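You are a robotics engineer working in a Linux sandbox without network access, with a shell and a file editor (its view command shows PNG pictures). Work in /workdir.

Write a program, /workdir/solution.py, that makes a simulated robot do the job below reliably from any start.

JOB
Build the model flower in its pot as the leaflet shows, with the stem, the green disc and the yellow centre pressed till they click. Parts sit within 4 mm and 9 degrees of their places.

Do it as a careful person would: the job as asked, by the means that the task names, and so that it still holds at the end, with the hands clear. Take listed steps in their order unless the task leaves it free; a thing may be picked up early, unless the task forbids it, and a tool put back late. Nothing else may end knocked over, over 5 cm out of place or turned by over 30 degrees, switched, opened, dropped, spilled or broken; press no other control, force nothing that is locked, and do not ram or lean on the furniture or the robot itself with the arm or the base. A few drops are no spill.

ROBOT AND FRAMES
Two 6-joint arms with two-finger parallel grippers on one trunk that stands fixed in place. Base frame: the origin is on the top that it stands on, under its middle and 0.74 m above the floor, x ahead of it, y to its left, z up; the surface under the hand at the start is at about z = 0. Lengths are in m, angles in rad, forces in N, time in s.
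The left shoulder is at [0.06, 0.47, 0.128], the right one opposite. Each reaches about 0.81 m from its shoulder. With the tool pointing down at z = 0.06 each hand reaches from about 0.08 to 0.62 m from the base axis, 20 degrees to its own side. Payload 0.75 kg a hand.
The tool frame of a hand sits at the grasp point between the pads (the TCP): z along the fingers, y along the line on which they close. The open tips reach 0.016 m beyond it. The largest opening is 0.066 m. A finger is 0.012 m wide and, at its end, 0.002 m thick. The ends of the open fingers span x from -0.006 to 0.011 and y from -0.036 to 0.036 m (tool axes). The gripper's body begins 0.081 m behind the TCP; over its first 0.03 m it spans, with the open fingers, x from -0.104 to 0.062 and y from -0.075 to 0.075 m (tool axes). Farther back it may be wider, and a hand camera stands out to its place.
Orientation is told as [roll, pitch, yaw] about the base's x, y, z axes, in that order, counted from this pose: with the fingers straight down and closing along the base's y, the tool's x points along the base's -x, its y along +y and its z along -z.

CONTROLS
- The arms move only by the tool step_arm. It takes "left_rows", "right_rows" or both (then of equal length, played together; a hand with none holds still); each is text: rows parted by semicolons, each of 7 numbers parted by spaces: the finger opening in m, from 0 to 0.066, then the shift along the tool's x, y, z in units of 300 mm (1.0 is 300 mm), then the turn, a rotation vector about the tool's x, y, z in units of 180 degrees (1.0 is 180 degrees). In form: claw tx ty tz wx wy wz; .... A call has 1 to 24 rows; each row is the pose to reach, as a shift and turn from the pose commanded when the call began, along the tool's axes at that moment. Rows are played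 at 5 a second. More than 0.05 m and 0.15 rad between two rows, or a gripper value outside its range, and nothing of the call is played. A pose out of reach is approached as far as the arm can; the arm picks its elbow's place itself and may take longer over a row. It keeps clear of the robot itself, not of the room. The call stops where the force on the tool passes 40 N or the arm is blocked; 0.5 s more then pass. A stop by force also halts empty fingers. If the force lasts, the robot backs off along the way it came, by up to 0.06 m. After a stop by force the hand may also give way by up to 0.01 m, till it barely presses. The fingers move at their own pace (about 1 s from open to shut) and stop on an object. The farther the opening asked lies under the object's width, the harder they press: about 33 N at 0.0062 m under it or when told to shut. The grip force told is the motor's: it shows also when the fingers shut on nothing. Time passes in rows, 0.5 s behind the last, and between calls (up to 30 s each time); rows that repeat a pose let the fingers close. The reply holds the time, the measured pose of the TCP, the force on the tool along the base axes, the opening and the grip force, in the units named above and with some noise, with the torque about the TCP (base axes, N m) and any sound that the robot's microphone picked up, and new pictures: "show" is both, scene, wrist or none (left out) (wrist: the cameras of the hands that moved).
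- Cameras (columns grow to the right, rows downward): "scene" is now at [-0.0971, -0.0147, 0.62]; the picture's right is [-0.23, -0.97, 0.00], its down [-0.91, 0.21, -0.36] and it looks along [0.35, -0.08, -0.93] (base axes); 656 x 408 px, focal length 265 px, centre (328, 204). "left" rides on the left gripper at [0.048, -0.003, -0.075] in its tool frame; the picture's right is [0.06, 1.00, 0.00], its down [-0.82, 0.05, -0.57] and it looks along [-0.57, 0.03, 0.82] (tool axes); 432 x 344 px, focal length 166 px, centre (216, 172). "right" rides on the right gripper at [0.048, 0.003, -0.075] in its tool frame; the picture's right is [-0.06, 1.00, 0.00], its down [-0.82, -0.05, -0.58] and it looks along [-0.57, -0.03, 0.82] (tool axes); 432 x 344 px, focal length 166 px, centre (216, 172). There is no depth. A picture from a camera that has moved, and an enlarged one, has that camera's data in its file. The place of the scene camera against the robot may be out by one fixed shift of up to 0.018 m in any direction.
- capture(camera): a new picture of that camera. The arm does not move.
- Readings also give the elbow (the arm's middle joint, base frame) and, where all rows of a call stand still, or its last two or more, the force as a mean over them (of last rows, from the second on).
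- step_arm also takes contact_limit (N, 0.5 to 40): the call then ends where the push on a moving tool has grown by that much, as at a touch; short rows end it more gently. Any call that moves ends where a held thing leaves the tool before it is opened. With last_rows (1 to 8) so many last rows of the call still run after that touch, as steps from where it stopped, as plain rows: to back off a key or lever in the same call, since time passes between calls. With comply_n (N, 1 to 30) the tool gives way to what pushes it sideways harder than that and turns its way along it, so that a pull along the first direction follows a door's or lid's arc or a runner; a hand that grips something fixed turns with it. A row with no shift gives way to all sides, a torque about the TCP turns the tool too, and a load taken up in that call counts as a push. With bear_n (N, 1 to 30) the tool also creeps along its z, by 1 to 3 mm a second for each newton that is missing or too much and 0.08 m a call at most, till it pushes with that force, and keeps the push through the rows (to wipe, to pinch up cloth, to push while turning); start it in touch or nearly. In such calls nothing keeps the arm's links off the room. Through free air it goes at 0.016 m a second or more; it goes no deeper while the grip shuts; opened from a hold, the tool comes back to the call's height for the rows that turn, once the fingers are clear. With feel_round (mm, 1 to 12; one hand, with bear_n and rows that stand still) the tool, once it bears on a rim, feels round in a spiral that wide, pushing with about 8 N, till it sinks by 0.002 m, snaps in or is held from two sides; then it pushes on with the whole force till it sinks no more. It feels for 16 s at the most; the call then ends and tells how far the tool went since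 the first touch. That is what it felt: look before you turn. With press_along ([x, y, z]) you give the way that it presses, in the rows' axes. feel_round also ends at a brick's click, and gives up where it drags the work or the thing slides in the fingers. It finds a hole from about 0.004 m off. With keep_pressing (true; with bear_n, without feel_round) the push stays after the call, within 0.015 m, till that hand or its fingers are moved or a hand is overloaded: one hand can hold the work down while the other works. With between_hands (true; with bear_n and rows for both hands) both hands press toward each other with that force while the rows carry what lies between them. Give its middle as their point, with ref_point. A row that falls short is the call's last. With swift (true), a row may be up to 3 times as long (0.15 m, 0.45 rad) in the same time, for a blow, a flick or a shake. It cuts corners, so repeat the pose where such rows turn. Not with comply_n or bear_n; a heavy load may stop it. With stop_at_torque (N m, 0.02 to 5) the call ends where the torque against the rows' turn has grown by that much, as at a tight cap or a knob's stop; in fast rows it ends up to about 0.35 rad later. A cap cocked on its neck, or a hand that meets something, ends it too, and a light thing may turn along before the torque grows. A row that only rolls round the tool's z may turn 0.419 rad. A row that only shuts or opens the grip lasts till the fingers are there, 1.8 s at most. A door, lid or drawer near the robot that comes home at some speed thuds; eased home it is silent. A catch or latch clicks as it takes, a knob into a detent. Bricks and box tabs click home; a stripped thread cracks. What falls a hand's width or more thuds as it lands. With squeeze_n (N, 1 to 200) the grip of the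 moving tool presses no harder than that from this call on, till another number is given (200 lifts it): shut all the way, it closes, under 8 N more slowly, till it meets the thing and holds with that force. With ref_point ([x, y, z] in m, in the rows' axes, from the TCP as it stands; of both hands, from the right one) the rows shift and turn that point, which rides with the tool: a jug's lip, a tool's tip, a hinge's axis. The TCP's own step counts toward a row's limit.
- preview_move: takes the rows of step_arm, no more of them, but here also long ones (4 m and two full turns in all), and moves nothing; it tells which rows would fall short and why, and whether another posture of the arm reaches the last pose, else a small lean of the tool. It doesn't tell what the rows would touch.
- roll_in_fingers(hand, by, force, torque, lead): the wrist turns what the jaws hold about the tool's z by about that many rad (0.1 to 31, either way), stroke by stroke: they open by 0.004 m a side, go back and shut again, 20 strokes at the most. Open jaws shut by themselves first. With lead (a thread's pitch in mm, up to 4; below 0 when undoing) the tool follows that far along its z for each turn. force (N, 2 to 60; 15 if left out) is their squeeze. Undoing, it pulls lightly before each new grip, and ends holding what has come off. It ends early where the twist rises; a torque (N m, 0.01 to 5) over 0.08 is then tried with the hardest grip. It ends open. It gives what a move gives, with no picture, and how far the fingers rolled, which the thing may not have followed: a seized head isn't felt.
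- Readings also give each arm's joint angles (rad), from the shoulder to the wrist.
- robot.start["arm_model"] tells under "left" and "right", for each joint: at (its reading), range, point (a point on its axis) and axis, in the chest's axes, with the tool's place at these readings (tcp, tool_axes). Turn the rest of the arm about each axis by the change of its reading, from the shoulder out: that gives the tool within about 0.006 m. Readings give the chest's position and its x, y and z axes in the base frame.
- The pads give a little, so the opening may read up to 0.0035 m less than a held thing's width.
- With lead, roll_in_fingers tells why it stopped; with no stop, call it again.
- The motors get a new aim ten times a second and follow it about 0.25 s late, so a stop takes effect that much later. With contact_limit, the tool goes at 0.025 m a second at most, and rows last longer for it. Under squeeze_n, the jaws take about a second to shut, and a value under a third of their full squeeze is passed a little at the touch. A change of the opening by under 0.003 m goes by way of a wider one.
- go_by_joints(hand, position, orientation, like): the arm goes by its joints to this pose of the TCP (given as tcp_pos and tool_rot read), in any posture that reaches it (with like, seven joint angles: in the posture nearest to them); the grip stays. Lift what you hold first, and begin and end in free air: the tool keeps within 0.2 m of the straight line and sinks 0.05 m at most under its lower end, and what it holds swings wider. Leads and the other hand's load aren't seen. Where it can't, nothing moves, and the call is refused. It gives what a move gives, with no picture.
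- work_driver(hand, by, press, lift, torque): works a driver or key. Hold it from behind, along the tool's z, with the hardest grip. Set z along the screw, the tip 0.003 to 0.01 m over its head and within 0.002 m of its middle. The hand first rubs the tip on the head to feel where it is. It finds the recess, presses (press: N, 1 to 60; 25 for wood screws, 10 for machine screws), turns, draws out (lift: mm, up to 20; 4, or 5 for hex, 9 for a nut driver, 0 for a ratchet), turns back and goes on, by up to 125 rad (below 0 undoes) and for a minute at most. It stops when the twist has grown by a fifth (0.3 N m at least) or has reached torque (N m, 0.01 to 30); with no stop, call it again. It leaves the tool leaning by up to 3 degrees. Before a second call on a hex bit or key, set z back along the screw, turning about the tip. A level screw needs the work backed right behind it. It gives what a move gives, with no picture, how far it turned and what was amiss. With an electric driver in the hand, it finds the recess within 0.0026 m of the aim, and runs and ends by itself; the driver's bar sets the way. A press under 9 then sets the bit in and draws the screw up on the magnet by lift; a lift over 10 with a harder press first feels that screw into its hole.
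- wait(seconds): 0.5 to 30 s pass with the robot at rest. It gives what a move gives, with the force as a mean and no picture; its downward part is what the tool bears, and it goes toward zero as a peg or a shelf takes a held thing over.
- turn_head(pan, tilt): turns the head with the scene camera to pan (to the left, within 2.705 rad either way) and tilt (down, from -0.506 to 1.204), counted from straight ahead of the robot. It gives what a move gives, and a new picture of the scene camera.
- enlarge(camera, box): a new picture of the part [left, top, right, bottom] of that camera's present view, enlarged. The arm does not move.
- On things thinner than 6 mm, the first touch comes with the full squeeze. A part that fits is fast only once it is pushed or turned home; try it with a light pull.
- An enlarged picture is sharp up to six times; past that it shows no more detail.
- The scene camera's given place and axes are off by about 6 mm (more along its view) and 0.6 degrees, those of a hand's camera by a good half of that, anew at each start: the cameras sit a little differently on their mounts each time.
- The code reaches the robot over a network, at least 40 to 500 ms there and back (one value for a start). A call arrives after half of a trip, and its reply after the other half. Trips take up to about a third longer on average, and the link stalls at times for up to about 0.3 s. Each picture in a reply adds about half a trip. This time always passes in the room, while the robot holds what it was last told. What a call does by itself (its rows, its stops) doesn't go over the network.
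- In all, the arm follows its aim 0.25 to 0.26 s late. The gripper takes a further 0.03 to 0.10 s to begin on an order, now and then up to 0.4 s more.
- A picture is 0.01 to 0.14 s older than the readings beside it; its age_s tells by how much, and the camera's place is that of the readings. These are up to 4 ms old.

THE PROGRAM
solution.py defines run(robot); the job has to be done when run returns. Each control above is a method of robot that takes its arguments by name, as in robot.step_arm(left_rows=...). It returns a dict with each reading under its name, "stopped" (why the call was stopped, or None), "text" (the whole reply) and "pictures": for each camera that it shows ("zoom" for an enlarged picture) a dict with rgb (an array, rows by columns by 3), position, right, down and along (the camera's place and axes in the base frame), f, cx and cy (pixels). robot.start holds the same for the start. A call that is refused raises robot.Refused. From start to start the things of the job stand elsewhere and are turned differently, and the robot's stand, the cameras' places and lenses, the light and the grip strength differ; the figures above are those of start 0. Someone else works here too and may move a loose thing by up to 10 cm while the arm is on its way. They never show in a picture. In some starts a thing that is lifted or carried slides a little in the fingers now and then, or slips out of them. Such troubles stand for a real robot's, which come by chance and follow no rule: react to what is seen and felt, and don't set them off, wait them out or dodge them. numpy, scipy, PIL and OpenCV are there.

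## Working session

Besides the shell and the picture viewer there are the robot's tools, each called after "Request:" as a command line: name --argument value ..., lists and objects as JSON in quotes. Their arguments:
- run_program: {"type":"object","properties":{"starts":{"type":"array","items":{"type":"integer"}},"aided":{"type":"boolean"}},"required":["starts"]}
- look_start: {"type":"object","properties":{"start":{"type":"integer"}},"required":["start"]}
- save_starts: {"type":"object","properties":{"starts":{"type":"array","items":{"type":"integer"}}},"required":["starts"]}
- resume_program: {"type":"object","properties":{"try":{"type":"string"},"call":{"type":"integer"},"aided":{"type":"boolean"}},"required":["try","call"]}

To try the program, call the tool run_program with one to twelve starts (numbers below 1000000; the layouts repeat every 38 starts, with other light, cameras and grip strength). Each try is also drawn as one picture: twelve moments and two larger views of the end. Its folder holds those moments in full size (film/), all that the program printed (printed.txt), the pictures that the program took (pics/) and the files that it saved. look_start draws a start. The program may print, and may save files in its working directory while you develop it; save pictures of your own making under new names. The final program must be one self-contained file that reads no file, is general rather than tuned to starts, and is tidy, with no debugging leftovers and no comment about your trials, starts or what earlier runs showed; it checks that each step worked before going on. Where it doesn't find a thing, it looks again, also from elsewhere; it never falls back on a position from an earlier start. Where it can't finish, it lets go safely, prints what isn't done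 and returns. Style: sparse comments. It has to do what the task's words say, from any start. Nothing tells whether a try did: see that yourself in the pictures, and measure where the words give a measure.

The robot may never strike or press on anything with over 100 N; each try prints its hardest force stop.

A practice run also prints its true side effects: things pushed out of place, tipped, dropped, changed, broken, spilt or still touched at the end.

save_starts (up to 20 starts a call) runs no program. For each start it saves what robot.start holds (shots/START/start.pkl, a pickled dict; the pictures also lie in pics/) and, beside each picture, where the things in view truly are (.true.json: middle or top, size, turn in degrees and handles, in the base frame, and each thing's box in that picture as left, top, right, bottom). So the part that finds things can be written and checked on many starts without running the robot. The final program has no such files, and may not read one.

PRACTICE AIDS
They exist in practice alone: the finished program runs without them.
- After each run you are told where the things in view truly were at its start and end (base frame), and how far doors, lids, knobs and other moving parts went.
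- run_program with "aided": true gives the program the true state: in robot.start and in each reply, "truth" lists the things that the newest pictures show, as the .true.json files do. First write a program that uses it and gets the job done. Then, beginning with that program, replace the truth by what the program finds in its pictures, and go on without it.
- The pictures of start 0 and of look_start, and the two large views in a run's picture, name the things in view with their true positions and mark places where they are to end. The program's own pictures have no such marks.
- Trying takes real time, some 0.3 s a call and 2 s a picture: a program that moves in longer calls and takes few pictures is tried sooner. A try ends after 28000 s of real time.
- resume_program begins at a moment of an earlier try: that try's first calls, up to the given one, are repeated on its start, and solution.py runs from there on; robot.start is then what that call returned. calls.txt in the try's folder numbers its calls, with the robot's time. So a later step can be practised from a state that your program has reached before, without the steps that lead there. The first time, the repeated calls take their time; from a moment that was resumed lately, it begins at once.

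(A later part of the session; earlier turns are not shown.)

```bash
cd /workdir && cat src/i_job.py
```

```text
# ---------------------------------------------------------------- the job

# Height of the mouth above the seat, and the elevation from which the other hand watches it.
MOUTH = {STEM: (0, 28), LEAF: (0, 28), DISC: (-0.023, 5), PETAL: (0, 28), CENTRE: (0.004, 10)}
PECK = 2.5 * MM
SLIPS = (EY, 12), (EY, 28), (EX, 20), (EY, 50), (EX, 45), (EY, 75), (EX, 80)


def over(seat, part, height, aside=(0, 0)):
    """The tool pose that holds the part above its seat."""
    return seat.world @ shift(*aside, height) @ inv(part.T)


def foot_of(part, seat):
    return apply(inv(seat.world) @ part.world, EZ * part.shape.low[2])[:2]


class Job:
    def __init__(self, robot):
        self.rng = np.random.default_rng(0)
        self.arms = {hand: Arm(robot, hand, self.heard) for hand in HANDS}
        self.bench = Bench(robot, list(self.arms.values()))
        self.clicked, self.doubts, self.step, self.failures = False, [], None, 0
        self.presses = collections.Counter()

    def heard(self, reply):
        self.clicked |= any(line.startswith('heard') and ('snap' in line or 'click' in line)
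                            for line in reply['text'].splitlines())
        for arm in self.arms.values():
            arm.note(reply)

    def other(self, arm):
        return self.arms[OTHER[arm.hand]]

    def space(self, arm, more=()):
        other = self.other(arm)
        return Space(arm, self.bench.things + other.body + other.load + list(more), self.bench.wall)

    def sights(self, views, nodes):
        return [Sight(view, node, self.bench.blockers + self.bench.limbs) for view in views for node in nodes]

    # ------------------------------------------------------------ moving

    def go(self, arm, T):
        q = ik(arm.hand, T, 0.02)
        if q is None:
            raise Trouble('%s arm cannot reach' % arm.hand)
        arm.forget()
        arm.travel(self.space(arm).route(q, self.rng))

    def park(self, arm):
        T = pose(DOWN, (0.28, 0.52 * SIDE[arm.hand], 0.28))
        if max(gap(arm.read, T)) > 0.05:
            self.go(arm, T)

    def post(self, arm, marks, blockers, elevation, distances, avoid, ghosts=()):
        """Bring the hand's camera to where it sees the marks."""
        arm.claw = FULL_OPEN
        options = self.space(arm, ghosts).lookouts(marks, blockers, elevation, distances, avoid, self.whim)
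        for q in itertools.islice(options, 4):
            try:
                route = self.space(arm).route(q, self.rng)
            except Trouble:
                continue
            arm.forget()
            return arm.travel(route)
        raise Trouble('no place for the %s hand to look from' % arm.hand)

    def whim(self):
        return self.rng.uniform(0, min(self.failures + len(self.doubts), 4))

    # ------------------------------------------------------------ looking

    def take_stock(self):
        for arm in sorted(self.arms.values(), key=lambda arm: -SIDE[arm.hand] * arm.read[1, 3]):
            self.park(arm)
        self.bench.survey()

    def search(self, shape):
        """Look with the hands' cameras where the scene camera may have missed a part."""
        bench = self.bench
        x, y, _ = bench.pot.middle
        places = [(x + 0.09, y), (x, y), (0.55, 0.3), (0.55, -0.3), (0.3, 0.3), (0.3, -0.3), (0.02, 0.2), (0.02, -0.2)]
        for (x, y), arm in itertools.product(places, self.arms.values()):
            if y * SIDE[arm.hand] < -0.15:
                continue
            try:
                self.post(arm, box(-20, 20, -20, 20, 10, 30) * MM + (x, y, 0), bench.blockers, 50, (0.24, 0.3), [EX])
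            except Trouble:
                continue
            view = arm.overview()
            lock_on([(view, [bench.pot] + bench.boards + bench.built + bench.loose, arm.fingers)], arm.tool,
                    bench.blockers + arm.fingers, 0.03, arm.trust())
            bench.discover(view, arm.look, arm.fingers)
            self.park(arm)
            if any(part.shape is shape for part in bench.loose):
                return
        raise Trouble('cannot find a %s' % NAMES[shape])

    def inspect(self, part):
        """Look at a loose part from two sides to learn just how it lies."""
        bench, shots = self.bench, []
        avoid = [unit(bench.scene.eye.world[:3, 3] - part.middle)]
        if part.shape in (PETAL, LEAF):
            avoid.append(unit(part.world[:3, 0] * [1, 1, 0]))
        marks = apply(part.world, part.shape.dots[::len(part.shape.dots) // 20]) + EZ * 0.003
        for arm in sorted(self.arms.values(), key=lambda arm: -SIDE[arm.hand] * part.middle[1]):
            while len(shots) < 2:
                try:
                    self.post(arm, marks, [node for node in bench.blockers if node is not part], 45, (0.16, 0.2), avoid)
                except Trouble:
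                    self.park(arm)
                    break
                shots.append(arm.snapshot(part.middle, part.shape.radius + 0.04))
                avoid.append(unit(arm.eye.world[:3, 3] - part.middle))
        if not shots or bench.pin_down(part, shots) < 0.42:
            bench.loose = [n for n in bench.loose if norm(n.middle - marks.mean(0)) > 0.08 and n is not part]
            raise Trouble('the %s is not where it was' % NAMES[part.shape])

    def refit(self, sights, free, arms, reaches):
        """Fit the free nodes together with the arms' tools, which stay near their readings."""
        pot = self.bench.pot
        prior = {pot: upright(pot.T[:3, 3] * [1, 1, 0], yaw_of(pot.T)), **{arm.tool: arm.read for arm in arms}}
        fit(sights, {**free, **{arm.tool: arm.trust() for arm in arms}}, reaches, prior)
        for arm in arms:
            arm.adopt()

    def aim(self, arm, part, first=False):
        """Learn where the tool is against the part that it approaches."""
        bench = self.bench
        view = arm.look(part.middle, part.shape.radius + (0.03 if first else 0.01))
        nodes = [part] + [node for node in bench.built + [bench.pot] if part in bench.built and node is not part]
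        sights = self.sights([view], nodes)
        if first:
            lock_on([(view, nodes, arm.fingers)], arm.tool, bench.blockers + bench.limbs, 0.03, 0.5 * arm.trust())
        weights = slack(2, 3) if part is self.other(arm).held else slack(1, 0.4)
        self.refit(sights, {part: weights}, [arm], (10, 6, 4, 3))
        if tally(sights) < 0.4:
            raise Trouble('the %s is not where it was' % NAMES[part.shape])

    def find_load(self, arm, views=None):
        """See how the part sits in the fingers; gives whether that was made out."""
        part = arm.held
        if arm.opening < 0.8 * MM:
            raise Trouble('the %s slipped out' % NAMES[part.shape])
        views = views or [eye.look(part.middle, part.shape.radius + 0.02) for eye in (arm, self.bench)]
        sights = self.sights(views, [part])
        unknown = best = 0.33, part.T, arm.tool.T
        for axis, angle in [(EY, 0)] + [(axis, s * angle) for axis, angle in SLIPS for s in (1, -1)]:
            part.T, arm.tool.T = pose(p=TIP) @ turn(axis, angle * DEG) @ pose(p=-TIP) @ unknown[1], unknown[2]
            self.refit(sights, {part: slack(3, 4)}, [arm], (24, 14, 8, 5, 3))
            best = max(best, (tally(sights) - abs(angle) ** 0.5 / 60, part.T, arm.tool.T), key=lambda b: b[0])
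            if best[0] > 0.7:
                break
        _, part.T, arm.tool.T = best
        arm.adopt()
        return best is not unknown

    def check_load(self, arm):
        name = NAMES[arm.held.shape]
        if not self.find_load(arm):
            self.lay_aside(arm)
            raise Trouble('the %s sat badly in the fingers' % name)

    def views_of(self, arm, part, point, radius):
        both = norm(part.middle - point) / 2 + max(part.shape.radius, 0.04)
        return [self.other(arm).look(point, radius), self.bench.look(point, radius),
                arm.look((part.middle + point) / 2, both)]

    def adjust(self, views, part, seat, weights):
        """Fit the part, the flower and the hands to all the pictures; gives for each whether it bears that out."""
        pot = self.bench.pot
        landmarks = [node for node in self.bench.built if node.shape is not LEAF and node is not part] + [pot]
        own, marks = self.sights(views, [part]), [self.sights([view], landmarks) for view in views]
        free = {seat.parent: slack([0.3, 0.3, 1], [0.3, 0.3, 1]), pot: slack([1.5, 1.5, 0.7], [0.3, 0.3, 1]),
                part: weights, **{node: slack(0.3, 1) for node in landmarks if node.shape is PETAL}}
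        self.refit(own + sum(marks, []), free, self.bench.arms, (16, 10, 6, 4, 3))
        seen = tally(own) > 0.4 and max(sight.score() for sight in own[:2]) > 0.4
        return [seen and (tally(group) > 0.3 or edge_count(group) < 40) for group in marks]

    def watch(self, arm, seat, afresh=False):
        """Where the held part is against its seat, from the other hand's, the scene and its own camera."""
        def agreed():
            return all(self.adjust(views, part, seat, slack(2, 3))[::2])

        part, other, bench = arm.held, self.other(arm), self.bench
        point = seat.world[:3, 3] + EZ * (MOUTH[part.shape][0] + (0.025 if afresh else 0.01))
        views = self.views_of(arm, part, point, 0.1 if afresh else 0.06)
        if not afresh:
            return inv(seat.world) @ part.world if agreed() else self.watch(arm, seat, True)
        blockers, flower, hand = bench.blockers + bench.limbs, bench.built[::-1] + [bench.pot], arm.fingers + [part]
        alike = [node for node in bench.built + bench.loose if node.shape.tint == part.shape.tint]
        fit(self.sights(views[2:], [part]), {part: slack(3, 2)}, (20, 12, 6, 3))
        lock_on([(views[0], flower, other.fingers + hand)], other.tool, blockers, 0.035, 0.5 * other.trust())
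        lock_on([(view, [part], arm.fingers + alike) for view in views[:2]] + [(views[2], flower, hand)],
                arm.tool, blockers, 0.02, 0.5 * arm.trust())
        if not (agreed() or self.find_load(arm, views) and agreed()):
            raise Trouble('cannot see the %s over its place' % NAMES[part.shape])
        return inv(seat.world) @ part.world

    def face(self, arm, part, seat, ghosts=((),)):
        """Bring the hand's camera to where it sees into the seat from the side, past the other arm's ghosts."""
        mouth, elevation = MOUTH[part.shape]
        avoid = [unit(self.bench.scene.eye.world[:3, 3] - seat.world[:3, 3])]
        if part.shape not in CLICKING:
            avoid.append(0.8 * seat.world[:3, 0])
        blockers = [n for n in self.bench.built if n is not part and (n.shape in (LEAF, PETAL) or part.shape is LEAF)]
        self.post(arm, apply(seat.world, box(-4, 4, -4, 4, 2, 8) * MM + EZ * mouth), [*ghosts[0], *blockers],
                  elevation, (0.19, 0.25), avoid, [node for ghost in ghosts for node in ghost])

    def sits(self, views, part, seat):
        """Whether a part that was let go is seen in its seat; if it is right down it is no longer proud."""
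        part.T = seat.T @ shift(z=1.5 * MM)
        seen = self.adjust(views, part, seat, slack(3, 5))[0]
        D = inv(seat.world) @ part.world
        if not seen or norm(D[:2, 3]) > 5 * MM or D[2, 3] > ENTRY[part.shape] - 2 * MM:
            part.T = seat.T.copy()
            return False
        leeway = 1 + 0.25 * self.presses[part]
        down = D[2, 3] < 2.2 * MM * leeway and tilt_of(D) < 8.5 * DEG * leeway
        if down and (part.shape not in CLICKING or self.presses[part] > 2):
            self.bench.proud.remove(part)
            if part.shape in CLICKING:
                print('The %s is pressed down, but no click was heard.' % NAMES[part.shape])
        return True

    # ------------------------------------------------------------ handling

    def take(self, arm, part, hold, opening):
        def at(back):
            return part.world @ hold.T @ shift(z=-back)

        def approach(back, step, within=None):
            arm.glide(at(back), step, within)
            self.aim(arm, part)
            return gap(arm.tool.T, at(back))[0]

        arm.claw = opening
        self.go(arm, at(STANDOFF))
        self.aim(arm, part, True)
        arm.way_out = -0.04 * at(0)[:3, 2]
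        if approach(0.02, 0.012, 1.4 * MM) > 2 * MM:
            approach(0.02, 0.012, MM)
        miss = approach(0, 0.005)
        if 1.2 * MM < miss < 6 * MM:
            miss = approach(0, 0.005, 0.8 * MM)
        if miss > 6 * MM:
            raise Trouble('the %s hand cannot get at the %s' % (arm.hand, NAMES[part.shape]))
        if miss < 2 * MM and part in self.bench.loose:
            arm.learn()
        arm.grip(0)
        if not 0.8 * MM < arm.opening < hold.width + 4 * MM:
            arm.grip(opening)
            raise Trouble('the %s hand missed the %s' % (arm.hand, NAMES[part.shape]))
        arm.way_out = None

    def pick(self, part, step):
        arm = self.arms[step.hold.hand]
        self.park(self.other(arm))
        self.take(arm, part, step.hold, step.where)
        self.bench.loose.remove(part)
        part.attach(arm.tool)
        arm.held, arm.hold, arm.way_out = part, step.hold, EZ * LIFT
        arm.glide(shift(z=LIFT) @ arm.tool.T, 0.005)
        arm.way_out = None

    def let_go(self, arm, parent=None):
        part, arm.way_out = arm.held, -0.04 * arm.tool.T[:3, 2]
        with contextlib.suppress(Trouble):
            arm.glide(arm.tool.T)
        part.attach(parent)
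        arm.held = None
        arm.grip(max(freeing(arm.hold), arm.opening + 0.004))
        self.back_off(arm)

    def back_off(self, arm):
        way, arm.way_out = arm.way_out, None
        if way is not None:
            arm.glide(pose(p=way) @ arm.tool.T, 0.006)

    def hand_over(self, giver, step):
        taker, part = self.other(giver), giver.held
        self.park(taker)
        self.go(giver, step.where @ inv(part.T))
        planned = part.T
        self.check_load(giver)
        if max(np.divide(gap(planned, part.T), (7 * MM, 10 * DEG))) > 1:
            raise Trouble('the %s turned in the fingers' % NAMES[part.shape])
        self.take(taker, part, step.hold, min(step.hold.width + 0.015, FULL_OPEN))
        taker.held, taker.hold = part, step.hold
        self.let_go(giver, taker.tool)
        self.park(giver)

    def set_down(self, arm, where):
        part = arm.held
        self.park(self.other(arm))
        self.go(arm, shift(z=0.04) @ where @ inv(part.T))
        self.find_load(arm)
        arm.way_out = EZ * LIFT
        arm.glide(where @ inv(part.T), 0.005)
        self.bench.loose.append(part)
        self.let_go(arm)

    def find_socket(self, arm):
        """Show the disc's underside to the scene camera to learn how its square socket lies."""
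        disc, eye, space, options = arm.held, self.bench.scene.eye.world[:3, 3], self.space(arm), []
        for _ in range(3000):
            p = self.rng.uniform((0.1, -0.05, 0.28), (0.3, 0.25, 0.45)) * [1, SIDE[arm.hand], 1]
            off = self.rng.uniform(-0.6, 0.6, 3) * [1, 1, 0]
            R = Rotation.align_vectors([p - eye], [EZ])[0].as_matrix() @ rot(off) @ rot(EZ * self.rng.uniform(0, 7))
            q = ik(arm.hand, pose(R, p) @ inv(disc.T), 0.1)
            if q is not None:
                options.append((2 * norm(off) + 0.3 * norm(q - arm.q) + 5 * p[2], q))
        for _, q in sorted(options, key=lambda option: option[0]):
            if space.room(q) > 0.025:
                self.go(arm, fk(arm.hand, q))
                break
        view = self.bench.look(disc.middle, 0.06)
        lock_on([(view, [disc], [])], arm.tool, arm.fingers, 0.025, 0.3 * arm.trust())
        sights, before, scores = self.sights([view], [disc]), disc.T, []
        for angle in (0, np.pi / 4):
            disc.T = before @ turn(EZ, angle)
            fit(sights, {disc: slack(2, 4)}, (6, 4, 3))
            scores.append(sum(m.mean() for m in sights[0].matches()[1:]))
        disc.T = before @ turn(EZ, np.pi / 4 * np.argmax(scores))
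        if abs(scores[0] - scores[1]) < 0.15:
            raise Trouble("cannot make out the disc's socket")

    def insert(self, arm, seat):
        part, entry = arm.held, ENTRY[arm.held.shape]
        self.park(self.other(arm))
        self.go(arm, over(seat, part, entry + HOVER))
        poses = over(seat, part, entry + 3 * MM), over(seat, part, 0), over(seat, part, 0) @ shift(z=-0.04)
        joints = [ik(arm.hand, T, 0) for T in poses] + [arm.q]
        self.face(self.other(arm), part, seat, [arm.ghost(q, freeing(arm.hold)) for q in joints if q is not None])
        self.watch(arm, seat, True)
        arm.way_out, self.clicked = EZ * (entry + 0.015), False
        self.enter(arm, seat)
        self.send_home(arm, seat)

    def line_up(self, arm, seat):
        part = arm.held
        for _ in range(3):
            arm.glide(over(seat, part, ENTRY[part.shape] + PECK), 0.005, 0.8 * MM)
            D = self.watch(arm, seat)
            if norm(foot_of(part, seat)) < 1.2 * MM and norm(rotvec(D)) < 3 * DEG:
                break

    def enter(self, arm, seat):
        """Set the part lightly on its hole until it sinks in."""
        part, entry, drift = arm.held, ENTRY[arm.held.shape], np.zeros(2)
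        for attempt in range(12):
            spot = self.rng.normal(0, 0.1 * MM * attempt, 2) * (attempt % 3 > 0)
            if attempt:
                arm.glide(over(seat, part, entry + PECK, spot - drift), 0.002)
            if attempt % 3 == 0:
                self.line_up(arm, seat)
            arm.push(over(seat, part, entry - PECK, spot - drift), 5)
            if self.clicked or self.watch(arm, seat)[2, 3] < entry - PECK:
                return
            drift += 0.6 * np.clip(foot_of(part, seat) - spot, -1.5 * MM, 1.5 * MM)
        raise Trouble('the %s would not go in' % NAMES[part.shape])

    def send_home(self, arm, seat):
        part, space = arm.held, self.space(arm)
        for each in self.arms.values():
            each.learn()
        for height in np.arange(0, ENTRY[part.shape] - 5 * MM, MM):
            if space.hand_room(over(seat, part, height), arm.opening) > -2 * MM:
                break
        arm.push(over(seat, part, height), 9 if part.shape in CLICKING and not self.clicked else 2)
        if not self.clicked and self.watch(arm, seat)[2, 3] > ENTRY[part.shape] - 3.5 * MM:
            raise Trouble('the %s sticks' % NAMES[part.shape])
        self.bench.built.append(part)
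        self.bench.proud += [] if self.clicked else [part]
        self.let_go(arm, seat.parent)
        part.T = seat.T.copy()
        if part in self.bench.proud:
            self.sits(self.views_of(arm, part, part.middle, 0.08), part, seat)

    def secure(self, part):
        """Look again at a part that may stand proud, and press it if it does."""
        bench = self.bench
        seat = Node(min(SEATS[part.shape], key=lambda T: gap(T, part.T)[1]), part.parent)
        arm = min(bench.arms, key=lambda arm: self.whim() - SIDE[arm.hand] * seat.world[1, 0] / 4)
        self.face(arm, part, seat)
        views = [eye.look(part.middle, 0.09) for eye in (arm, bench)]
        lock_on([(views[0], bench.built[::-1] + [bench.pot], arm.fingers)], arm.tool, bench.blockers + bench.limbs,
                0.035, 0.5 * arm.trust())
        if not self.sits(views, part, seat):
            bench.built.remove(part)
            raise Trouble('the %s did not stay in' % NAMES[part.shape])
        if part in bench.proud:
            self.park(arm)
            self.press(part)

    def press(self, part):
        """Push a part home with the closed fingertips."""
        top = {STEM: (0, 0, 119.2), LEAF: (-2.5, 0, 15.3), DISC: (0, 0, 9.5), PETAL: (-1, 0, 3.8), CENTRE: (0, 0, 22)}
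        planner, options = Planner(self.bench, part, {}, [], self.rng), []
        for hold in holds('top', 0, top[part.shape], 0.5, all_round(-EZ), (5, 20, 35)):
            T = part.world @ hold.T
            own = min(part.shape.distance(apply(hold.T, finger.dots)).min() for finger in FINGERS.values())
            cost = planner.through(hold, [(T, -2)], 0) + planner.through(hold, [(shift(z=0.03) @ T, 3)], 0.04)
            options.append((cost + risk(own + 2 * MM) + 3 * hold.T[2, 2] + self.whim(), hold))
        cost, hold = min(options, key=lambda option: option[0])
        if cost == NEVER:
            raise Trouble('cannot get at the %s to press it' % NAMES[part.shape])
        arm, self.clicked = self.arms[hold.hand], False
        arm.claw = 0.04
        self.go(arm, shift(z=0.03) @ part.world @ hold.T)
        self.aim(arm, part, True)
        arm.grip(0.001)
        arm.way_out, T = EZ * 0.03, part.world @ hold.T
        for force in (6, 11, 16) if part.shape in CLICKING else (5,):
            arm.glide(shift(z=4 * MM) @ T, 0.005, MM)
            arm.push(T, force + 2 * min(self.presses[part], 3))
            if self.clicked:
                self.bench.proud.remove(part)
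                break
        self.presses[part] += 1
        self.back_off(arm)

    # ------------------------------------------------------------ deciding

    def choose(self, shape):
        """The next part, and its seats priced so that the other parts keep those that suit them."""
        bench = self.bench
        if not any(part.shape is shape for part in bench.loose):
            self.search(shape)
        parts, seats = [part for part in bench.loose if part.shape is shape], bench.seats(shape)
        if COUNTS[shape] == 1:
            return parts[0], None
        ways = [hold for hold in HOLDS[shape] if hold.cost < NEVER]
        planners = [Planner(bench, part, {}, [], self.rng) for part in parts]
        picks = np.array([[planner.pick(hold, planner.part.world)[0] for hold in ways] for planner in planners])
        puts = np.array([[planners[0].insertion(hold, seat.world) for seat in seats] for hold in ways])
        costs = np.minimum((picks[:, :, None] + puts).min(1), 8)
        # What lies by the pot is harder to get at once the flower spreads over it.
        costs += [[6 * ramp(norm((part.middle - bench.pot.middle)[:2]), 0.1, 0.16)] for part in parts]
        row, column = min(zip(*linear_sum_assignment(costs)), key=lambda pair: costs[pair] + self.whim())
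        return parts[row], seats[column]

    def next_step(self, part, wanted, held=None):
        seats = {seat: 2.0 * bool(wanted and gap(seat.T, wanted.T)[0] > MM) for seat in self.bench.seats(part.shape)}
        self.step = Planner(self.bench, part, seats, self.doubts, self.rng).plan(held)[0]
        return self.step

    def advance(self, shape):
        """Bring one part of this shape to its seat, or to a better place on the table."""
        wanted = None
        if not any(arm.held for arm in self.arms.values()):
            part, wanted = self.choose(shape)
            self.inspect(part)
            self.pick(part, self.next_step(part, wanted))
        for arm in filter(lambda arm: arm.held, self.bench.arms * 4):
            self.check_load(arm)
            if arm.held.shape is DISC and arm.hold.cost < NEVER:
                self.find_socket(arm)
            step = self.next_step(arm.held, wanted, dataclasses.replace(arm.hold, T=inv(arm.held.T)))
            if step.kind == 'pass':
                self.hand_over(arm, step)
            elif step.kind == 'rest':
                self.set_down(arm, step.where)
            elif step.kind == 'aside':
                self.lay_aside(arm)
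            else:
                self.insert(arm, step.where)

    def lay_aside(self, arm):
        """Put down whatever the hand holds, however it hangs."""
        part, planner = arm.held, Planner(self.bench, arm.held, {}, [], self.rng)
        for spot in planner.spots:
            T = pose(rot(EZ * yaw_of(spot)) @ DOWN, apply(spot, part.shape.middle))
            T[2, 3] += lowest(spot, part.shape) + 2 * MM - min(lowest(T @ part.T, part.shape), apply(T, TIP)[2])
            if (planner.through(arm.hold, [(T, 0), (shift(z=0.04) @ T, 15)], freeing(arm.hold)) < 2.5
                    and planner.spaces[arm.hand].with_base.room(T @ part.T, part.shape) > 0):
                return self.set_down(arm, T @ part.T)
        raise Trouble('no room to put the %s down' % NAMES[part.shape])

    def recover(self, give_up):
        for arm in self.arms.values():
            if arm.held:
                arm.grip(0)
                if arm.opening < 0.8 * MM:
                    arm.held = None
            self.back_off(arm)
        for arm in self.arms.values():
            if arm.held and give_up:
                self.lay_aside(arm)

    def undone(self):
        built = [part.shape for part in self.bench.built if part not in self.bench.proud]
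        return [shape for shape, count in COUNTS.items() for _ in range(count - built.count(shape))]

    def calibrate(self):
        for arm in self.arms.values():
            arm.resync()
            self.park(arm)
            arm.calibrate()
        self.bench.calibrate()

    def build(self):
        fewest, rounds = len(self.undone()), 0
        while rounds < 16:
            rounds, self.step = rounds + 1, None
            try:
                if not self.bench.furnished:
                    self.calibrate()
                self.recover(self.failures % 3 == 2)
                self.take_stock()
                if not self.undone():
                    return
                if self.bench.proud:
                    self.secure(self.bench.proud[0])
                else:
                    self.advance(self.undone()[0])
                self.failures = 0
            except (Trouble, self.bench.robot.Refused) as trouble:
                print('Setback: %s.' % trouble)
                self.failures += 1
                self.doubts += [self.step] if self.step else []
            if len(self.undone()) < fewest:
                fewest, rounds, self.doubts = len(self.undone()), 0, []

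    def withdraw(self):
        self.recover(True)
        for arm in self.arms.values():
            self.park(arm)


def run(robot):
    job = Job(robot)
    for stage in (job.build, job.withdraw):
        try:
            stage()
        except Exception as trouble:
            print('Stopped: %s.' % trouble)
    undone = ', '.join(NAMES[shape] for shape in job.undone())
    print('Not done: %s.' % undone if undone else 'The flower is built.')
```

```bash
cd /workdir && d=$(ls -d runs/029_start68*); tail -n 30 $d/printed.txt | cut -c1-260; tail -n 45 $d/calls.txt | cut -c1-230
```

```text
 1210 !! The flower is built.
754 1140.5 s enlarge
755 1140.9 s enlarge
756 1141.3 s enlarge
757 1145.7 s step_arm
758 1146.0 s enlarge
759 1149.0 s step_arm
760 1149.2 s enlarge
761 1149.6 s enlarge
762 1156.3 s step_arm
763 1158.7 s step_arm
764 1158.9 s enlarge
765 1161.0 s step_arm
766 1161.2 s enlarge
767 1163.5 s step_arm
768 1163.7 s enlarge
769 1165.7 s step_arm
770 1168.3 s step_arm
771 1168.5 s enlarge
772 1168.8 s enlarge
773 1173.5 s step_arm
774 1178.6 s step_arm
775 1180.0 s step_arm
776 1180.3 s enlarge
777 1180.6 s enlarge
778 1181.0 s enlarge
779 1184.2 s step_arm
780 1184.4 s enlarge
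781 1184.8 s enlarge
782 1185.1 s enlarge
783 1189.0 s step_arm
784 1189.2 s enlarge
785 1189.6 s enlarge
786 1190.0 s enlarge
787 1194.1 s step_arm
788 1195.4 s step_arm
789 1196.6 s step_arm
790 1199.1 s step_arm
791 1204.1 s step_arm
792 1205.4 s step_arm
793 1210.2 s step_arm
794 1210.4 s capture
795 1211.1 s enlarge
796 1211.4 s enlarge
797 1211.8 s enlarge
798 1212.4 s capture
```

```bash
cd /workdir && cat src/e_arm.py; cat exp/trace.py; grep -l "heard: pop" runs/0*/printed.txt
```

```text
# ---------------------------------------------------------------- one arm

class Trouble(Exception):
    pass


TIP = np.array([3, 0, 16]) * MM
FULL_OPEN = 0.066
STIFFNESS = np.array([300, 330, 600, 200, 400, 200])


def sag_and_play(hand, q):
    """How far each joint's command must lead it: against gravity, and against friction."""
    T, wrist = chain(hand, q)
    out = np.array([np.cos(q[0]), np.sin(q[0]), 0])
    load = 53 * (wrist - shoulder(hand)) @ out + 15 * (T[:3, 3] - wrist) @ out - 3
    return np.array([0, -load - 1, -6.5, 0, -1, 0]) * MM, np.array([2, 8.3 + 0.53 * abs(load), 7.3, 2.3, 4, 2]) * MM


class Arm:
    def __init__(self, robot, hand, heard):
        self.robot, self.hand, self.heard = robot, hand, heard
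        picture = robot.start['pictures'][hand]
        self.command = read_pose(robot.start, hand)
        self.offset, self.twist, self.bias = np.zeros(3), np.eye(3), np.zeros((2, 6))
        self.zero, self.unsure = np.zeros(6), np.diag((np.array([1, 1, 1, 2, 2, 2]) * DEG) ** 2)
        self.tool = Node(shape=PALM)
        self.eye = Node(inv(self.command) @ camera_pose(picture), self.tool)
        self.lens = View(picture, self.eye)
        self.fingers = [Node(parent=self.tool, shape=FINGERS[s]) for s in (1, -1)]
        self.links = [Node(shape=UPPER_LINK), Node(shape=FORE_LINK)]
        self.base = [Node(pose(p=shoulder(hand) * [1, 1, 0]), shape=shape) for shape in (PLATE, TURRET)]
        self.claw, self.held, self.hold, self.way_out = FULL_OPEN, None, None, None
        self.note(robot.start)

    @property
    def body(self):
        return [self.tool] + self.fingers + self.links

    @property
    def load(self):
        return [self.held] if self.held else []

    def link_poses(self, q):
        R = rot(EZ * q[0]) @ rot(EY * q[1])
        upper = pose(R, shoulder(self.hand))
        return upper, upper @ pose(rot(EY * q[2]), (CRANK, 0, UPPER))

    def ghost(self, q, opening):
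        """The arm's shapes at other joint angles."""
        T = fk(self.hand, q)
        poses = T, T @ shift(y=opening / 2), T @ shift(y=-opening / 2), *self.link_poses(q)
        return [Node(at, shape=node.shape) for at, node in zip(poses, self.body)]

    def note(self, reply):
        self.angles = list(reply[self.hand + '_joint angles'])
        self.q = read_joints(reply, self.hand) + self.zero
        self.read = fk(self.hand, self.q)
        self.opening = reply[self.hand + '_opening']
        self.tool.T = pose(self.twist @ self.read[:3, :3], self.read[:3, 3] + self.offset)
        for finger, s in zip(self.fingers, (1, -1)):
            finger.T = shift(y=s * self.opening / 2)
        for link, T in zip(self.links, self.link_poses(self.q)):
            link.T = T

    def adopt(self):
        """Keep the difference between the tool as seen and as read."""
        self.offset = self.tool.T[:3, 3] - self.read[:3, 3]
        self.twist = self.tool.T[:3, :3] @ self.read[:3, :3].T

    def spread(self):
        """The covariance of the tool's true pose about its reading."""
        J = jacobian(self.hand, self.q)
        return J @ self.unsure @ J.T + np.diag(np.repeat([2 * MM, 0.6 * DEG], 3) ** 2)

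    def trust(self):
        """That covariance as a prior's weights."""
        return np.linalg.inv(np.linalg.cholesky(self.spread())) @ np.kron(np.eye(2), self.read[:3, :3])

    def learn(self):
        """Put the difference down to the joints' zeros, so that it also serves in other postures."""
        J, weight = jacobian(self.hand, self.q), np.linalg.inv(self.spread())
        error = np.r_[self.offset, rotvec(self.twist)]
        gain = self.unsure @ J.T @ weight / max(error @ weight @ error / 20, 1.2)
        self.unsure = self.unsure - gain @ J @ self.unsure + np.eye(6) * (0.03 * DEG) ** 2
        self.zero, self.q = self.zero + gain @ error, self.q + gain @ error
        self.read = fk(self.hand, self.q)
        self.adopt()

    def forget(self):
        self.tool.T, self.bias = self.read.copy(), 0.7 * self.bias
        self.adopt()

    def send(self, poses):
        poses = list(poses)
        while poses:
            rows, last, start = [], self.command, inv(self.command)
            while poses and len(rows) < 21:
                share = 1 / max(max(np.divide(gap(last, poses[0]), (0.048, 0.145))), 1)
                last = poses.pop(0) if share == 1 else blend(last, poses[0], share)
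                D = start @ last
                rows.append(' '.join('%.6f' % v for v in (self.claw, *D[:3, 3] / 0.3, *rotvec(D) / np.pi)))
            reply = self.robot.step_arm(**{self.hand + '_rows': '; '.join(rows)})
            self.command = last
            self.heard(reply)
            if reply['stopped'] or 'out of reach' in reply['text']:
                self.resync()
                raise Trouble('the %s arm %s' % (self.hand, reply['stopped'] or 'fell short'))

    def resync(self):
        """After a stop the commanded pose is unknown, so give an absolute one."""
        for share in (1, 0):
            self.command = fk(self.hand, self.q - self.zero + share * sag_and_play(self.hand, self.q)[0])
            angles = Rotation.from_matrix(self.command[:3, :3] @ DOWN).as_euler('xyz')
            with contextlib.suppress(self.robot.Refused):
                return self.heard(self.robot.go_by_joints(hand=self.hand, position=self.command[:3, 3].tolist(),
                                                          orientation=angles.tolist(), like=self.angles))

    def follow(self, path, dwell=1):
        """Lead the joints along a path, then leave the command where friction holds them; gives their last ways."""
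        poses, last, way = [], self.q, np.zeros(6)
        for q in path:
            sag, play = sag_and_play(self.hand, q) + self.bias
            way = np.clip(way + (q - last) / 0.0008, -1, 1)
            poses.append(fk(self.hand, q - self.zero + sag + way * play))
            last = q
        self.send(poses + poses[-1:] * dwell + [fk(self.hand, q - self.zero + sag)])
        return way

    def travel(self, stops):
        self.follow([q for a, b in zip([self.q] + stops, stops) for q in between(self.hand, a, b, 0.04, 0.135)])

    def line(self, T, step):
        goal = pose(self.twist.T @ T[:3, :3], T[:3, 3] - self.offset)
        n = int(max(np.divide(gap(self.read, goal), (step, 0.1)))) + 1
        path = [ik(self.hand, blend(self.read, goal, (i + 1) / n), 0.002) for i in range(n)]
        if any(q is None for q in path) or np.abs(np.diff([self.q] + path, axis=0)).max() > 0.7:
            raise Trouble('the %s arm cannot reach' % self.hand)
        return path

    def glide(self, T, step=0.015, within=None):
        """Straight to a true tool pose; with within, learn from the miss and correct it unless something blocks."""
        for _ in range(3):
            path = self.line(T, step)
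            way = self.follow(path)
            miss = gap(self.tool.T, T)[0]
            if within is None or miss > 3.5 * MM:
                break
            self.bias += 0.17 * np.array([abs(way), way]) * np.clip(path[-1] - self.q, -0.008, 0.008)
            if miss < within:
                break

    def push(self, T, force):
        """Go to T, bear straight down from there with this force and ease off again."""
        path = self.line(T, 1.2 * MM)
        J = jacobian(self.hand, path[-1])
        lead = -force * (J[2] + np.cross(J[3:].T, T[:3, :3] @ TIP)[:, 2]) / STIFFNESS
        self.follow(path + [path[-1] + lead * s for s in np.linspace(0, 1, int(force / 2) + 2)], 2)

    def grip(self, claw):
        self.claw = float(np.clip(claw, 0, FULL_OPEN))
        self.send([self.command])

    def look(self, point, radius):
        return zoom(self.robot, self.hand, self.lens, point, radius)

    def overview(self):
        return View(self.robot.capture(camera=self.hand)['pictures'][self.hand], self.eye)

    def snapshot(self, point, radius):
        """A picture and the fingers in it, which stay behind when the arm moves on."""
        view, tool = self.look(point, radius), Node(self.tool.T)
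        view.eye = Node(self.eye.T, tool)
        return view, [Node(finger.T, tool, finger.shape) for finger in self.fingers]

    def calibrate(self):
        """Place the hand's camera by where it sees the fingertips."""
        sights = []
        for claw in (0.02, FULL_OPEN):
            self.grip(claw)
            view = self.overview()
            sights += [Sight(view, Node(finger.T, self.tool, TIPS[s]), [Node(finger.T, self.tool, KNUCKLES[s])])
                       for finger, s in zip(self.fingers, (1, -1))]
        self.eye.T[:3, 3] = 0.048, -0.003 * SIDE[self.hand], -0.075
        fit(sights, {self.eye: slack(3, 0.4)}, (16, 12, 8, 5, 3, 3))


def between(hand, a, b, step, angle):
    """Even joint steps from a to b."""
    poses = [fk(hand, a + (b - a) * s) for s in np.linspace(0, 1, 6)]
    worst = np.max([gap(A, B) for A, B in zip(poses, poses[1:])], axis=0)
    n = int(max(*(5 * worst / (step, angle)), np.abs(b - a).max() / 0.25)) + 1
    return [a + (b - a) * (i + 1) / n for i in range(n)]


def zoom(robot, camera, lens, point, radius):
    """An enlarged picture of a ball in the world."""
    P = apply(inv(lens.eye.world), point)
    size = np.array([lens.w, lens.h])
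    half = size / 2 * np.clip(2 * lens.f * radius * norm(P) / max(P[2], 0.02) ** 2 / lens.h, 1 / 6, 1)
    middle = np.clip(lens.pixels(P), half, size - half)
    frame = np.round(np.r_[middle - half, middle + half]).astype(int).tolist()
    return View(robot.enlarge(camera=camera, box=frame)['pictures']['zoom'], lens.eye)

import pickle, time, re, traceback
np.set_printoptions(precision=3,suppress=True,linewidth=170)
LOG=[];KEEP=[];_n=[0];NOW=[0];LAST=[[]];TR=[None]
def log(*a): LOG.append('%5.0f '%NOW[0]+' '.join(map(str,a)))
def ps(T): return '%s %s'%((T[:3,3]*1e3).round(1),Rotation.from_matrix(T[:3,:3]).as_euler('xyz',degrees=True).round(1))
def draw(view,sights,text=''):
    im=np.clip(view.rgb,0,255).astype('u1')
    for si in sights:
        if si.view is not view: continue
        for (P,n,e,c),m in zip(si.sets,si.matches()):
            uv=view.pixels(apply(view.seen(si.node),P))
            for a,b in zip(np.clip(uv,-9,3000),m):
                cv2.circle(im,tuple(np.round(a*16).astype(int).tolist()),9,(0,60,255) if b>0.5 else (255,0,0),-1,cv2.LINE_AA,4)
    cv2.putText(im,text,(3,14),0,0.45,(0,0,0),3);cv2.putText(im,text,(3,14),0,0.45,(255,255,0),1)
    return im
def dump(text,S=None):
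    S=S or LAST[0];_n[0]+=1;A=[];sc=[]
    for s in S: s.measure(3)
    for v in {id(s.view):s.view for s in S}.values():
        own=[s for s in S if s.view is v];t='%.2f'%own[0].score()+('/%.2f'%tally(own[1:]) if own[1:] else '');sc.append(t)
        im=draw(v,S,'%d %s %s'%(_n[0],text,t));im=im[max(im.shape[0]-344,0)//2:,max(im.shape[1]-432,0)//2:][:344,:432];A.append(np.pad(im,((0,344-im.shape[0]),(0,432-im.shape[1]),(0,0))))
    if A: cv2.imwrite('o%03d.jpg'%_n[0],np.hstack(A)[...,::-1],[1,85])
    return '#%d %s %s'%(_n[0],text,' '.join(sc))
_fit=fit
def fit(sights,*a,**k): LAST[0]=sights;return _fit(sights,*a,**k)
def after(cls,name,f,pre=None):
    g=getattr(cls,name)
    def w(*a,**k):
        r=None
        if pre: log(pre(*a))
        try: r=g(*a,**k);return r
        finally:
            if f:
                try: log(f(r,*a))
                except Exception: log(traceback.format_exc()[-300:])
    setattr(cls,name,w)
def er(a): return 'e%s%s'%((a.offset*1e3).round().astype(int),(rotvec(a.twist)/DEG).round().astype(int))
def hs(h): return '%s:%s/%.0f:%.0f%s'%(h.hand[0],h.zone,h.width*1e3,np.arctan2(-h.T[0,2],-h.T[2,2])/DEG if h.zone in('root','blade') else np.arccos(-h.T[2,2])/DEG,'+' if h.T[1,1]>0 else '-')
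_heard=Job.heard
def heard(s,r):
    NOW[0]=r['t'];_heard(s,r)
    ex=[l for l in r['text'].split('\n') if not re.match(r'(t:|stops so far|left_|right_|chest|head |truth|left joints|right joints)',l)]
    if ex: log('   >>',' | '.join(ex)[:200])
Job.heard=heard
HOLD=[None]
def _pt(j,a,p,h,o): HOLD[0]=h;return 'take %s %s open %.0f'%(NAMES[p.shape],hs(h),o*1e3)
after(Job,'take',lambda r,j,a,*_:'  gripped %.1f'%(a.opening*1e3),_pt)
after(Job,'aim',lambda r,j,a,p,*_:'  %s %s %s'%(dump('aim'),ps(inv(p.world@HOLD[0].T)@a.tool.T),er(a)))
after(Job,'find_load',lambda r,j,a,*_:'  %s %s op %.1f'%(dump('load'),ps(inv(a.hold.T)@inv(a.held.T)),a.opening*1e3))
after(Job,'watch',lambda r,j,a,s,*_:'  %s %s tip%s %s %s'%(dump('watch'),ps(inv(s.world)@a.held.world),(apply(inv(s.world)@a.held.world,EZ*a.held.shape.low[2])[:2]*1e3).round(1),er(a),er(j.other(a))))
after(Job,'sits',lambda r,j,a,p,s:'  %s %s %s'%(dump('sits'),ps(inv(s.world)@p.world),r))
after(Job,'find_socket',lambda r,j,a:dump('socket'))
J=[None];SEAT=[None]
def _pe(j,a,s): J[0]=j;SEAT[0]=s;return 'enter'
after(Job,'enter',None,_pe)
def _pk(r,a,T,f):
    if not a.held: return 'push %s %s'%(f,((a.tool.T-T)[:3,3]*1e3).round(1))
    return 'peck %s %s'%(f,(np.r_[foot_of(a.held,SEAT[0]),(inv(SEAT[0].world)@a.held.world)[2,3]]*1e3).round(1))
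after(Arm,'push',_pk)
after(Arm,'learn',lambda r,a:'learn %s %s %s bias %s'%(a.hand[0],(a.zero/DEG).round(1),er(a),(a.bias*1e3).round().astype(int).ravel()))
after(Job,'press',None,lambda j,p:'PRESS '+NAMES[p.shape])
after(Job,'secure',None,lambda j,p:'SECURE '+NAMES[p.shape])
after(Job,'search',None,lambda j,s:'SEARCH '+NAMES[s])
after(Job,'lay_aside',None,lambda j,a:'ASIDE')
after(Bench,'pin_down',lambda r,b,p,s:'%s %s %s %.2f'%(dump('pin'),NAMES[p.shape],ps(p.world),r))
after(Planner,'plan',lambda r,p,*_:'plan '+(' '.join(s.kind+' '+hs(s.hold) for s in r) if r else 'NONE'))
_ov=Bench.overview
def overview(b): b.last=_ov(b);return b.last
Bench.overview=overview
def _sv(r,b):
    S=[Sight(b.last,n,b.blockers+b.limbs) for n in b.things if n.shape.tint];_n[0]+=1
    for s in S: s.measure(3)
    cv2.imwrite('o%03d.jpg'%_n[0],draw(b.last,S)[...,::-1],[1,88])
    KEEP.append((_n[0],[(k,ALLS.index(n.shape),n.world) for k,L in (('f',[b.pot,b.leaflet]+b.boards),('b',b.built),('l',b.loose)) for n in L]))
    return '#%d survey built %d loose %d missing %s pot %s'%(_n[0],len(b.built),len(b.loose),[b.missing(s) for s in COUNTS],ps(b.pot.T))
ALLS=[POT,LEAFLET,*BOARDS,*COUNTS]
after(Bench,'survey',_sv)
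import io
SNAP=[];PIC=[0];ROBOT=[None]
SHAPES=ALLS+[PALM,UPPER_LINK,FORE_LINK,PLATE,TURRET,MAST,FINGERS[1],FINGERS[-1]]
_vi=View.__init__
def vinit(s,p,e): _vi(s,p,e);s.index=p.get('index')
View.__init__=vinit
View.__getstate__=lambda s:{**s.__dict__,'rgb':None,'maps':{}}
class PK(pickle.Pickler):
    def persistent_id(s,o):
        if o is ROBOT[0]: return 'robot'
        if isinstance(o,Shape): return SHAPES.index(o)
        if isinstance(o,type) and o.__name__ in ('Job','Arm','Bench','Node','View','Hold','Step'): return o.__name__
def snap(cls,name):
    g=getattr(cls,name)
    def w(*a,**k):
        try: b=io.BytesIO();PK(b).dump(a);SNAP.append((name,_n[0]+1,PIC[0],b.getvalue()))
        except Exception: log(traceback.format_exc()[-300:])
        return g(*a,**k)
    setattr(cls,name,w)
for _c,_m in ((Job,'aim'),(Job,'find_load'),(Job,'watch'),(Job,'sits'),(Bench,'pin_down'),(Bench,'survey')): snap(_c,_m)
class Counted:
    def __init__(s,r): s.r=r;s.start=r.start;s.Refused=r.Refused
    def __getattr__(s,n):
        def f(**k):
            r=getattr(s.r,n)(**k)
            for p in (r.get('pictures') or {}).values(): p['index']=PIC[0];PIC[0]+=1
            return r
        return f
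_print=print
def print(*a): log('!!',*a)
_run=run
def run(robot):
    t=time.time()
    ROBOT[0]=Counted(robot)
    try: _run(ROBOT[0])
    except Exception: log('CRASH',traceback.format_exc()[-900:])
    log('real %.0f cpu %.0f'%(time.time()-t,time.process_time()))
    r=robot.capture(camera='scene')
    if 'truth' in r: log('truth',[(o['name'][6:10],o['centre'],o['yaw'],o['tilt']) for o in r['truth'] if 'yaw' in o and o['centre'][2]>.03])
    open('log.txt','w').write('\n'.join(LOG)+'\n');pickle.dump(KEEP,open('keep.pkl','wb'));pickle.dump(SNAP,open('snap.pkl','wb'))
    _print([l for l in LOG if '!!' in l or 'CRASH' in l][-1][:300])
```

```bash
cd /workdir && d=$(ls -d runs/029_start68*); tail -n 24 $d/log.txt | cut -c1-420; grep -c "heard: pop" runs/0*/log.txt | grep -v ":0"; for f in runs/02[5-9]*/log.txt; do grep -h "heard:" $f | sed 's/.*heard/heard/' ; done | sort | uniq -c | sort -rn | head -20
```

```text
 1149 #167 pin 0.96 0.14 0.19 centre [456.8 272.9   0.1] [ 0.4 -0.8 -0.2] 0.96
 1149 plan pick l:rim/46:10+ insert l:rim/46:10+
 1149 take centre l:rim/46:10+ open 61
 1159   #168 aim 0.97 [ -1.9   1.2 -63.5] [-0.3 -0.1 -0. ] e[1 0 1][0 0 0]
 1161   #169 aim 0.98 [  0.7   0.7 -21.1] [0.1 0.  0.4] e[0 0 1][0 0 0]
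 1164   #170 aim 0.97 [-0.1  0.6  0.8] [-0.1  0.5 -0. ] e[0 0 1][0 0 0]
 1164 learn l [ 0.2  0.1 -0.1 -0.3 -0.2  2.6] e[0 0 0][0 0 0] bias [ 0  1 -1  1  0 -1  0  1  0  1  0  1]
 1166   gripped 44.7
 1168   #171 load 0.97 0.95 [-0.1 -0.2  0.9] [-0.1  0.2  0.7] op 44.7
 1168 plan insert l:rim/46:10+
 1180   #172 watch 0.84/0.81 0.43/0.90 0.96/0.87 [-0.1  0.7 34.5] [ 0.2 -0.4 -0.6] tip[-0.1  0.7] e[ 0  0 -1][0 0 0] e[-1 -1 -1][0 0 0]
 1180 enter
 1184   #173 watch 0.75/0.83 0.67/0.94 0.94/0.92 [-0.4  0.2 12.4] [-0.1  0.8  0.1] tip[-0.4  0.2] e[ 0  1 -1][0 0 0] e[-1  0  0][0 0 0]
 1189 peck 5 [-0.4 -0.   3.5]
 1189   #174 watch 0.63/0.85 0.33/0.93 0.93/0.91 [-0.4  0.1  4. ] [-0.   1.1 -0.3] tip[-0.4  0.1] e[0 0 0][0 0 0] e[-1 -1  0][0 0 0]
 1189 learn l [ 0.2  0.1 -0.1 -0.3 -0.2  2.6] e[0 0 0][0 0 0] bias [ 0  1  0  0  0 -1  0  1  0  0  0  1]
 1189 learn r [ 0.6 -0.2  0.2 -1.2 -0.9 -1.5] e[-1 -1 -1][0 0 0] bias [0 0 0 0 0 0 0 0 0 0 0 0]
 1194    >> heard: snap
 1194 peck 9 [ 0.4 -0.   0.6]
 1197    >> heard: pop
 1210 #175 survey built 13 loose 0 missing [0, 0, 0, 0, 0] pot [249.7  13.6   0.1] [  0.    0.1 137.9]
 1210 !! The flower is built.
 1210 real 1201 cpu 119
 1210 truth [('ed f', [0.248, 0.015, 0.033], -43.0, 0), ('peta', [0.285, -0.02, 0.2], -43.0, 6), ('peta', [0.196, 0.013, 0.2], -178.0, 6), ('peta', [0.213, -0.024, 0.2], -133.0, 8), ('peta', [0.21, 0.05, 0.2], 137.0, 7), ('peta', [0.246, 0.066, 0.2], 92.0, 6), ('peta', [0.299, 0.017, 0.2], 2.0, 6), ('peta', [0.282, 0.053, 0.2], 47.0, 6), ('peta', [0.25, -0.037, 0.2], -88.0, 6), ('leaf', [0.202, 0.057, 0.091], 137.0, 
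runs/023_start6/log.txt:1
runs/029_start68/log.txt:1
    124 heard: snap
      1 heard: thud | stopped in row 1 (right hand): the held thing left the tool; the commanded pose is now the measured one
      1 heard: pop
```

```bash
cd /workdir && grep -n -B12 -A8 "heard: pop" runs/023_start6/log.txt | cut -c1-220; ls runs/029_start68 | grep -v "^o[0-9]" ; grep -n "proud" src/g_survey.py src/h_holds.py src/f_plan.py; head -20 src/a_kin.py
```

```text
258- 1052 #187 pin 0.00 0.00 0.00 petal [115.7 68.2 11.6] [1.5 20.2 72. ] 0.00
259- 1052 !! Setback: the petal is not where it was.
260- 1053 >> left hand out of reach, approached as far as the arm can: row 2 (row 2: the arm would meet the robot's body; short by 0.004 m and 0.017 rad) | 
261- 1054 #188 survey built 4 loose 9 missing [0, 0, 0, 0, 0] pot [252.5 5.7 0.1] [-0. 0.3 86.6]
262- 1059 >> left hand out of reach, approached as far as the arm can: row 1 (row 1: the arm would meet the robot's body; short by 0.046 m and 0.105 rad) | 
263- 1060 >> left hand out of reach, approached as far as the arm can: row 1 (row 1: the arm would meet the robot's body; short by 0.023 m and 0.105 rad) | 
264- 1063 >> left hand out of reach, approached as far as the arm can: row 11 (row 11: joint 5 at its end (1 is at the shoulder); short by 0.027 m and 0.14 rad) | 
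265- 1065 #189 pin 0.63 0.00 0.00 petal [114.8 19.1 11.4] [178.3 -2.8 -34.1] 0.77
266- 1065 plan pick l:blade/26:-171+ pass r:root/9:20+ insert r:root/9:20+
267- 1065 take petal l:blade/26:-171+ open 41
268- 1068 >> left hand out of reach, approached as far as the arm can: row 5 (row 5: joint 5 at its end (1 is at the shoulder); short by 0.015 m and 0.087 rad) | 
269- 1076 #190 aim 0.84 [44.4 -9.8 -123.5] [8.8 9.6 14.5] e[-10 -1 3][-1 0 2]
270: 1082 >> heard: pop, pop, thud | 
271- 1085 #191 aim 0.81 [56.9 -19.9 -76.6] [10.3 8.7 16.2] e[-8 -1 4][-2 -1 2]
272- 1094 #192 aim 0.79 [48.7 -18.2 -70.7] [10.2 8.2 15.7] e[-9 -1 4][-2 -2 2]
273- 1109 #193 aim 0.88 [59.8 -23.7 -58.1] [11.3 9. 16.2] e[-8 -1 7][-2 -2 2]
274- 1124 #194 aim 0.86 [60.7 -25.5 -60. ] [10.3 9.6 15.4] e[-8 -1 9][-2 -3 2]
275- 1127 gripped 40.3
276- 1127 !! Setback: the left hand missed the petal.
277- 1139 #195 survey built 2 loose 11 missing [0, 0, 0, 0, 0] pot [247. 8.2 0. ] [-0. 0.3 85.9]
278- 1153 #196 pin 0.83 0.21 0.18 stem [234.4 16.3 74.3] [-91.7 80.9 -126.1] 0.77
calls.txt
film
film.png
keep.pkl
log.txt
pics
printed.txt
snap.pkl
solution.py
src/g_survey.py:89:        self.loose, self.built, self.proud = [], [], []
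src/g_survey.py:266:                    self.proud.append(part)
src/g_survey.py:274:        self.proud = [part for part in self.proud if part in self.built]
"""Builds the model flower: stem, leaves, disc, petals and centre, each steered in by camera."""
import collections
import contextlib
import dataclasses
import functools
import heapq
import itertools

import cv2
import numpy as np
from scipy.optimize import linear_sum_assignment
from scipy.spatial import ConvexHull
from scipy.spatial.transform import Rotation

MM, DEG = 1e-3, np.pi / 180
EX, EY, EZ = np.eye(3)
HANDS = ('left', 'right')
SIDE = {'left': 1, 'right': -1}
OTHER = {'left': 'right', 'right': 'left'}
NEAR, FAR, WIDE, CELL = -0.14, 0.82, 0.62, 0.004
```

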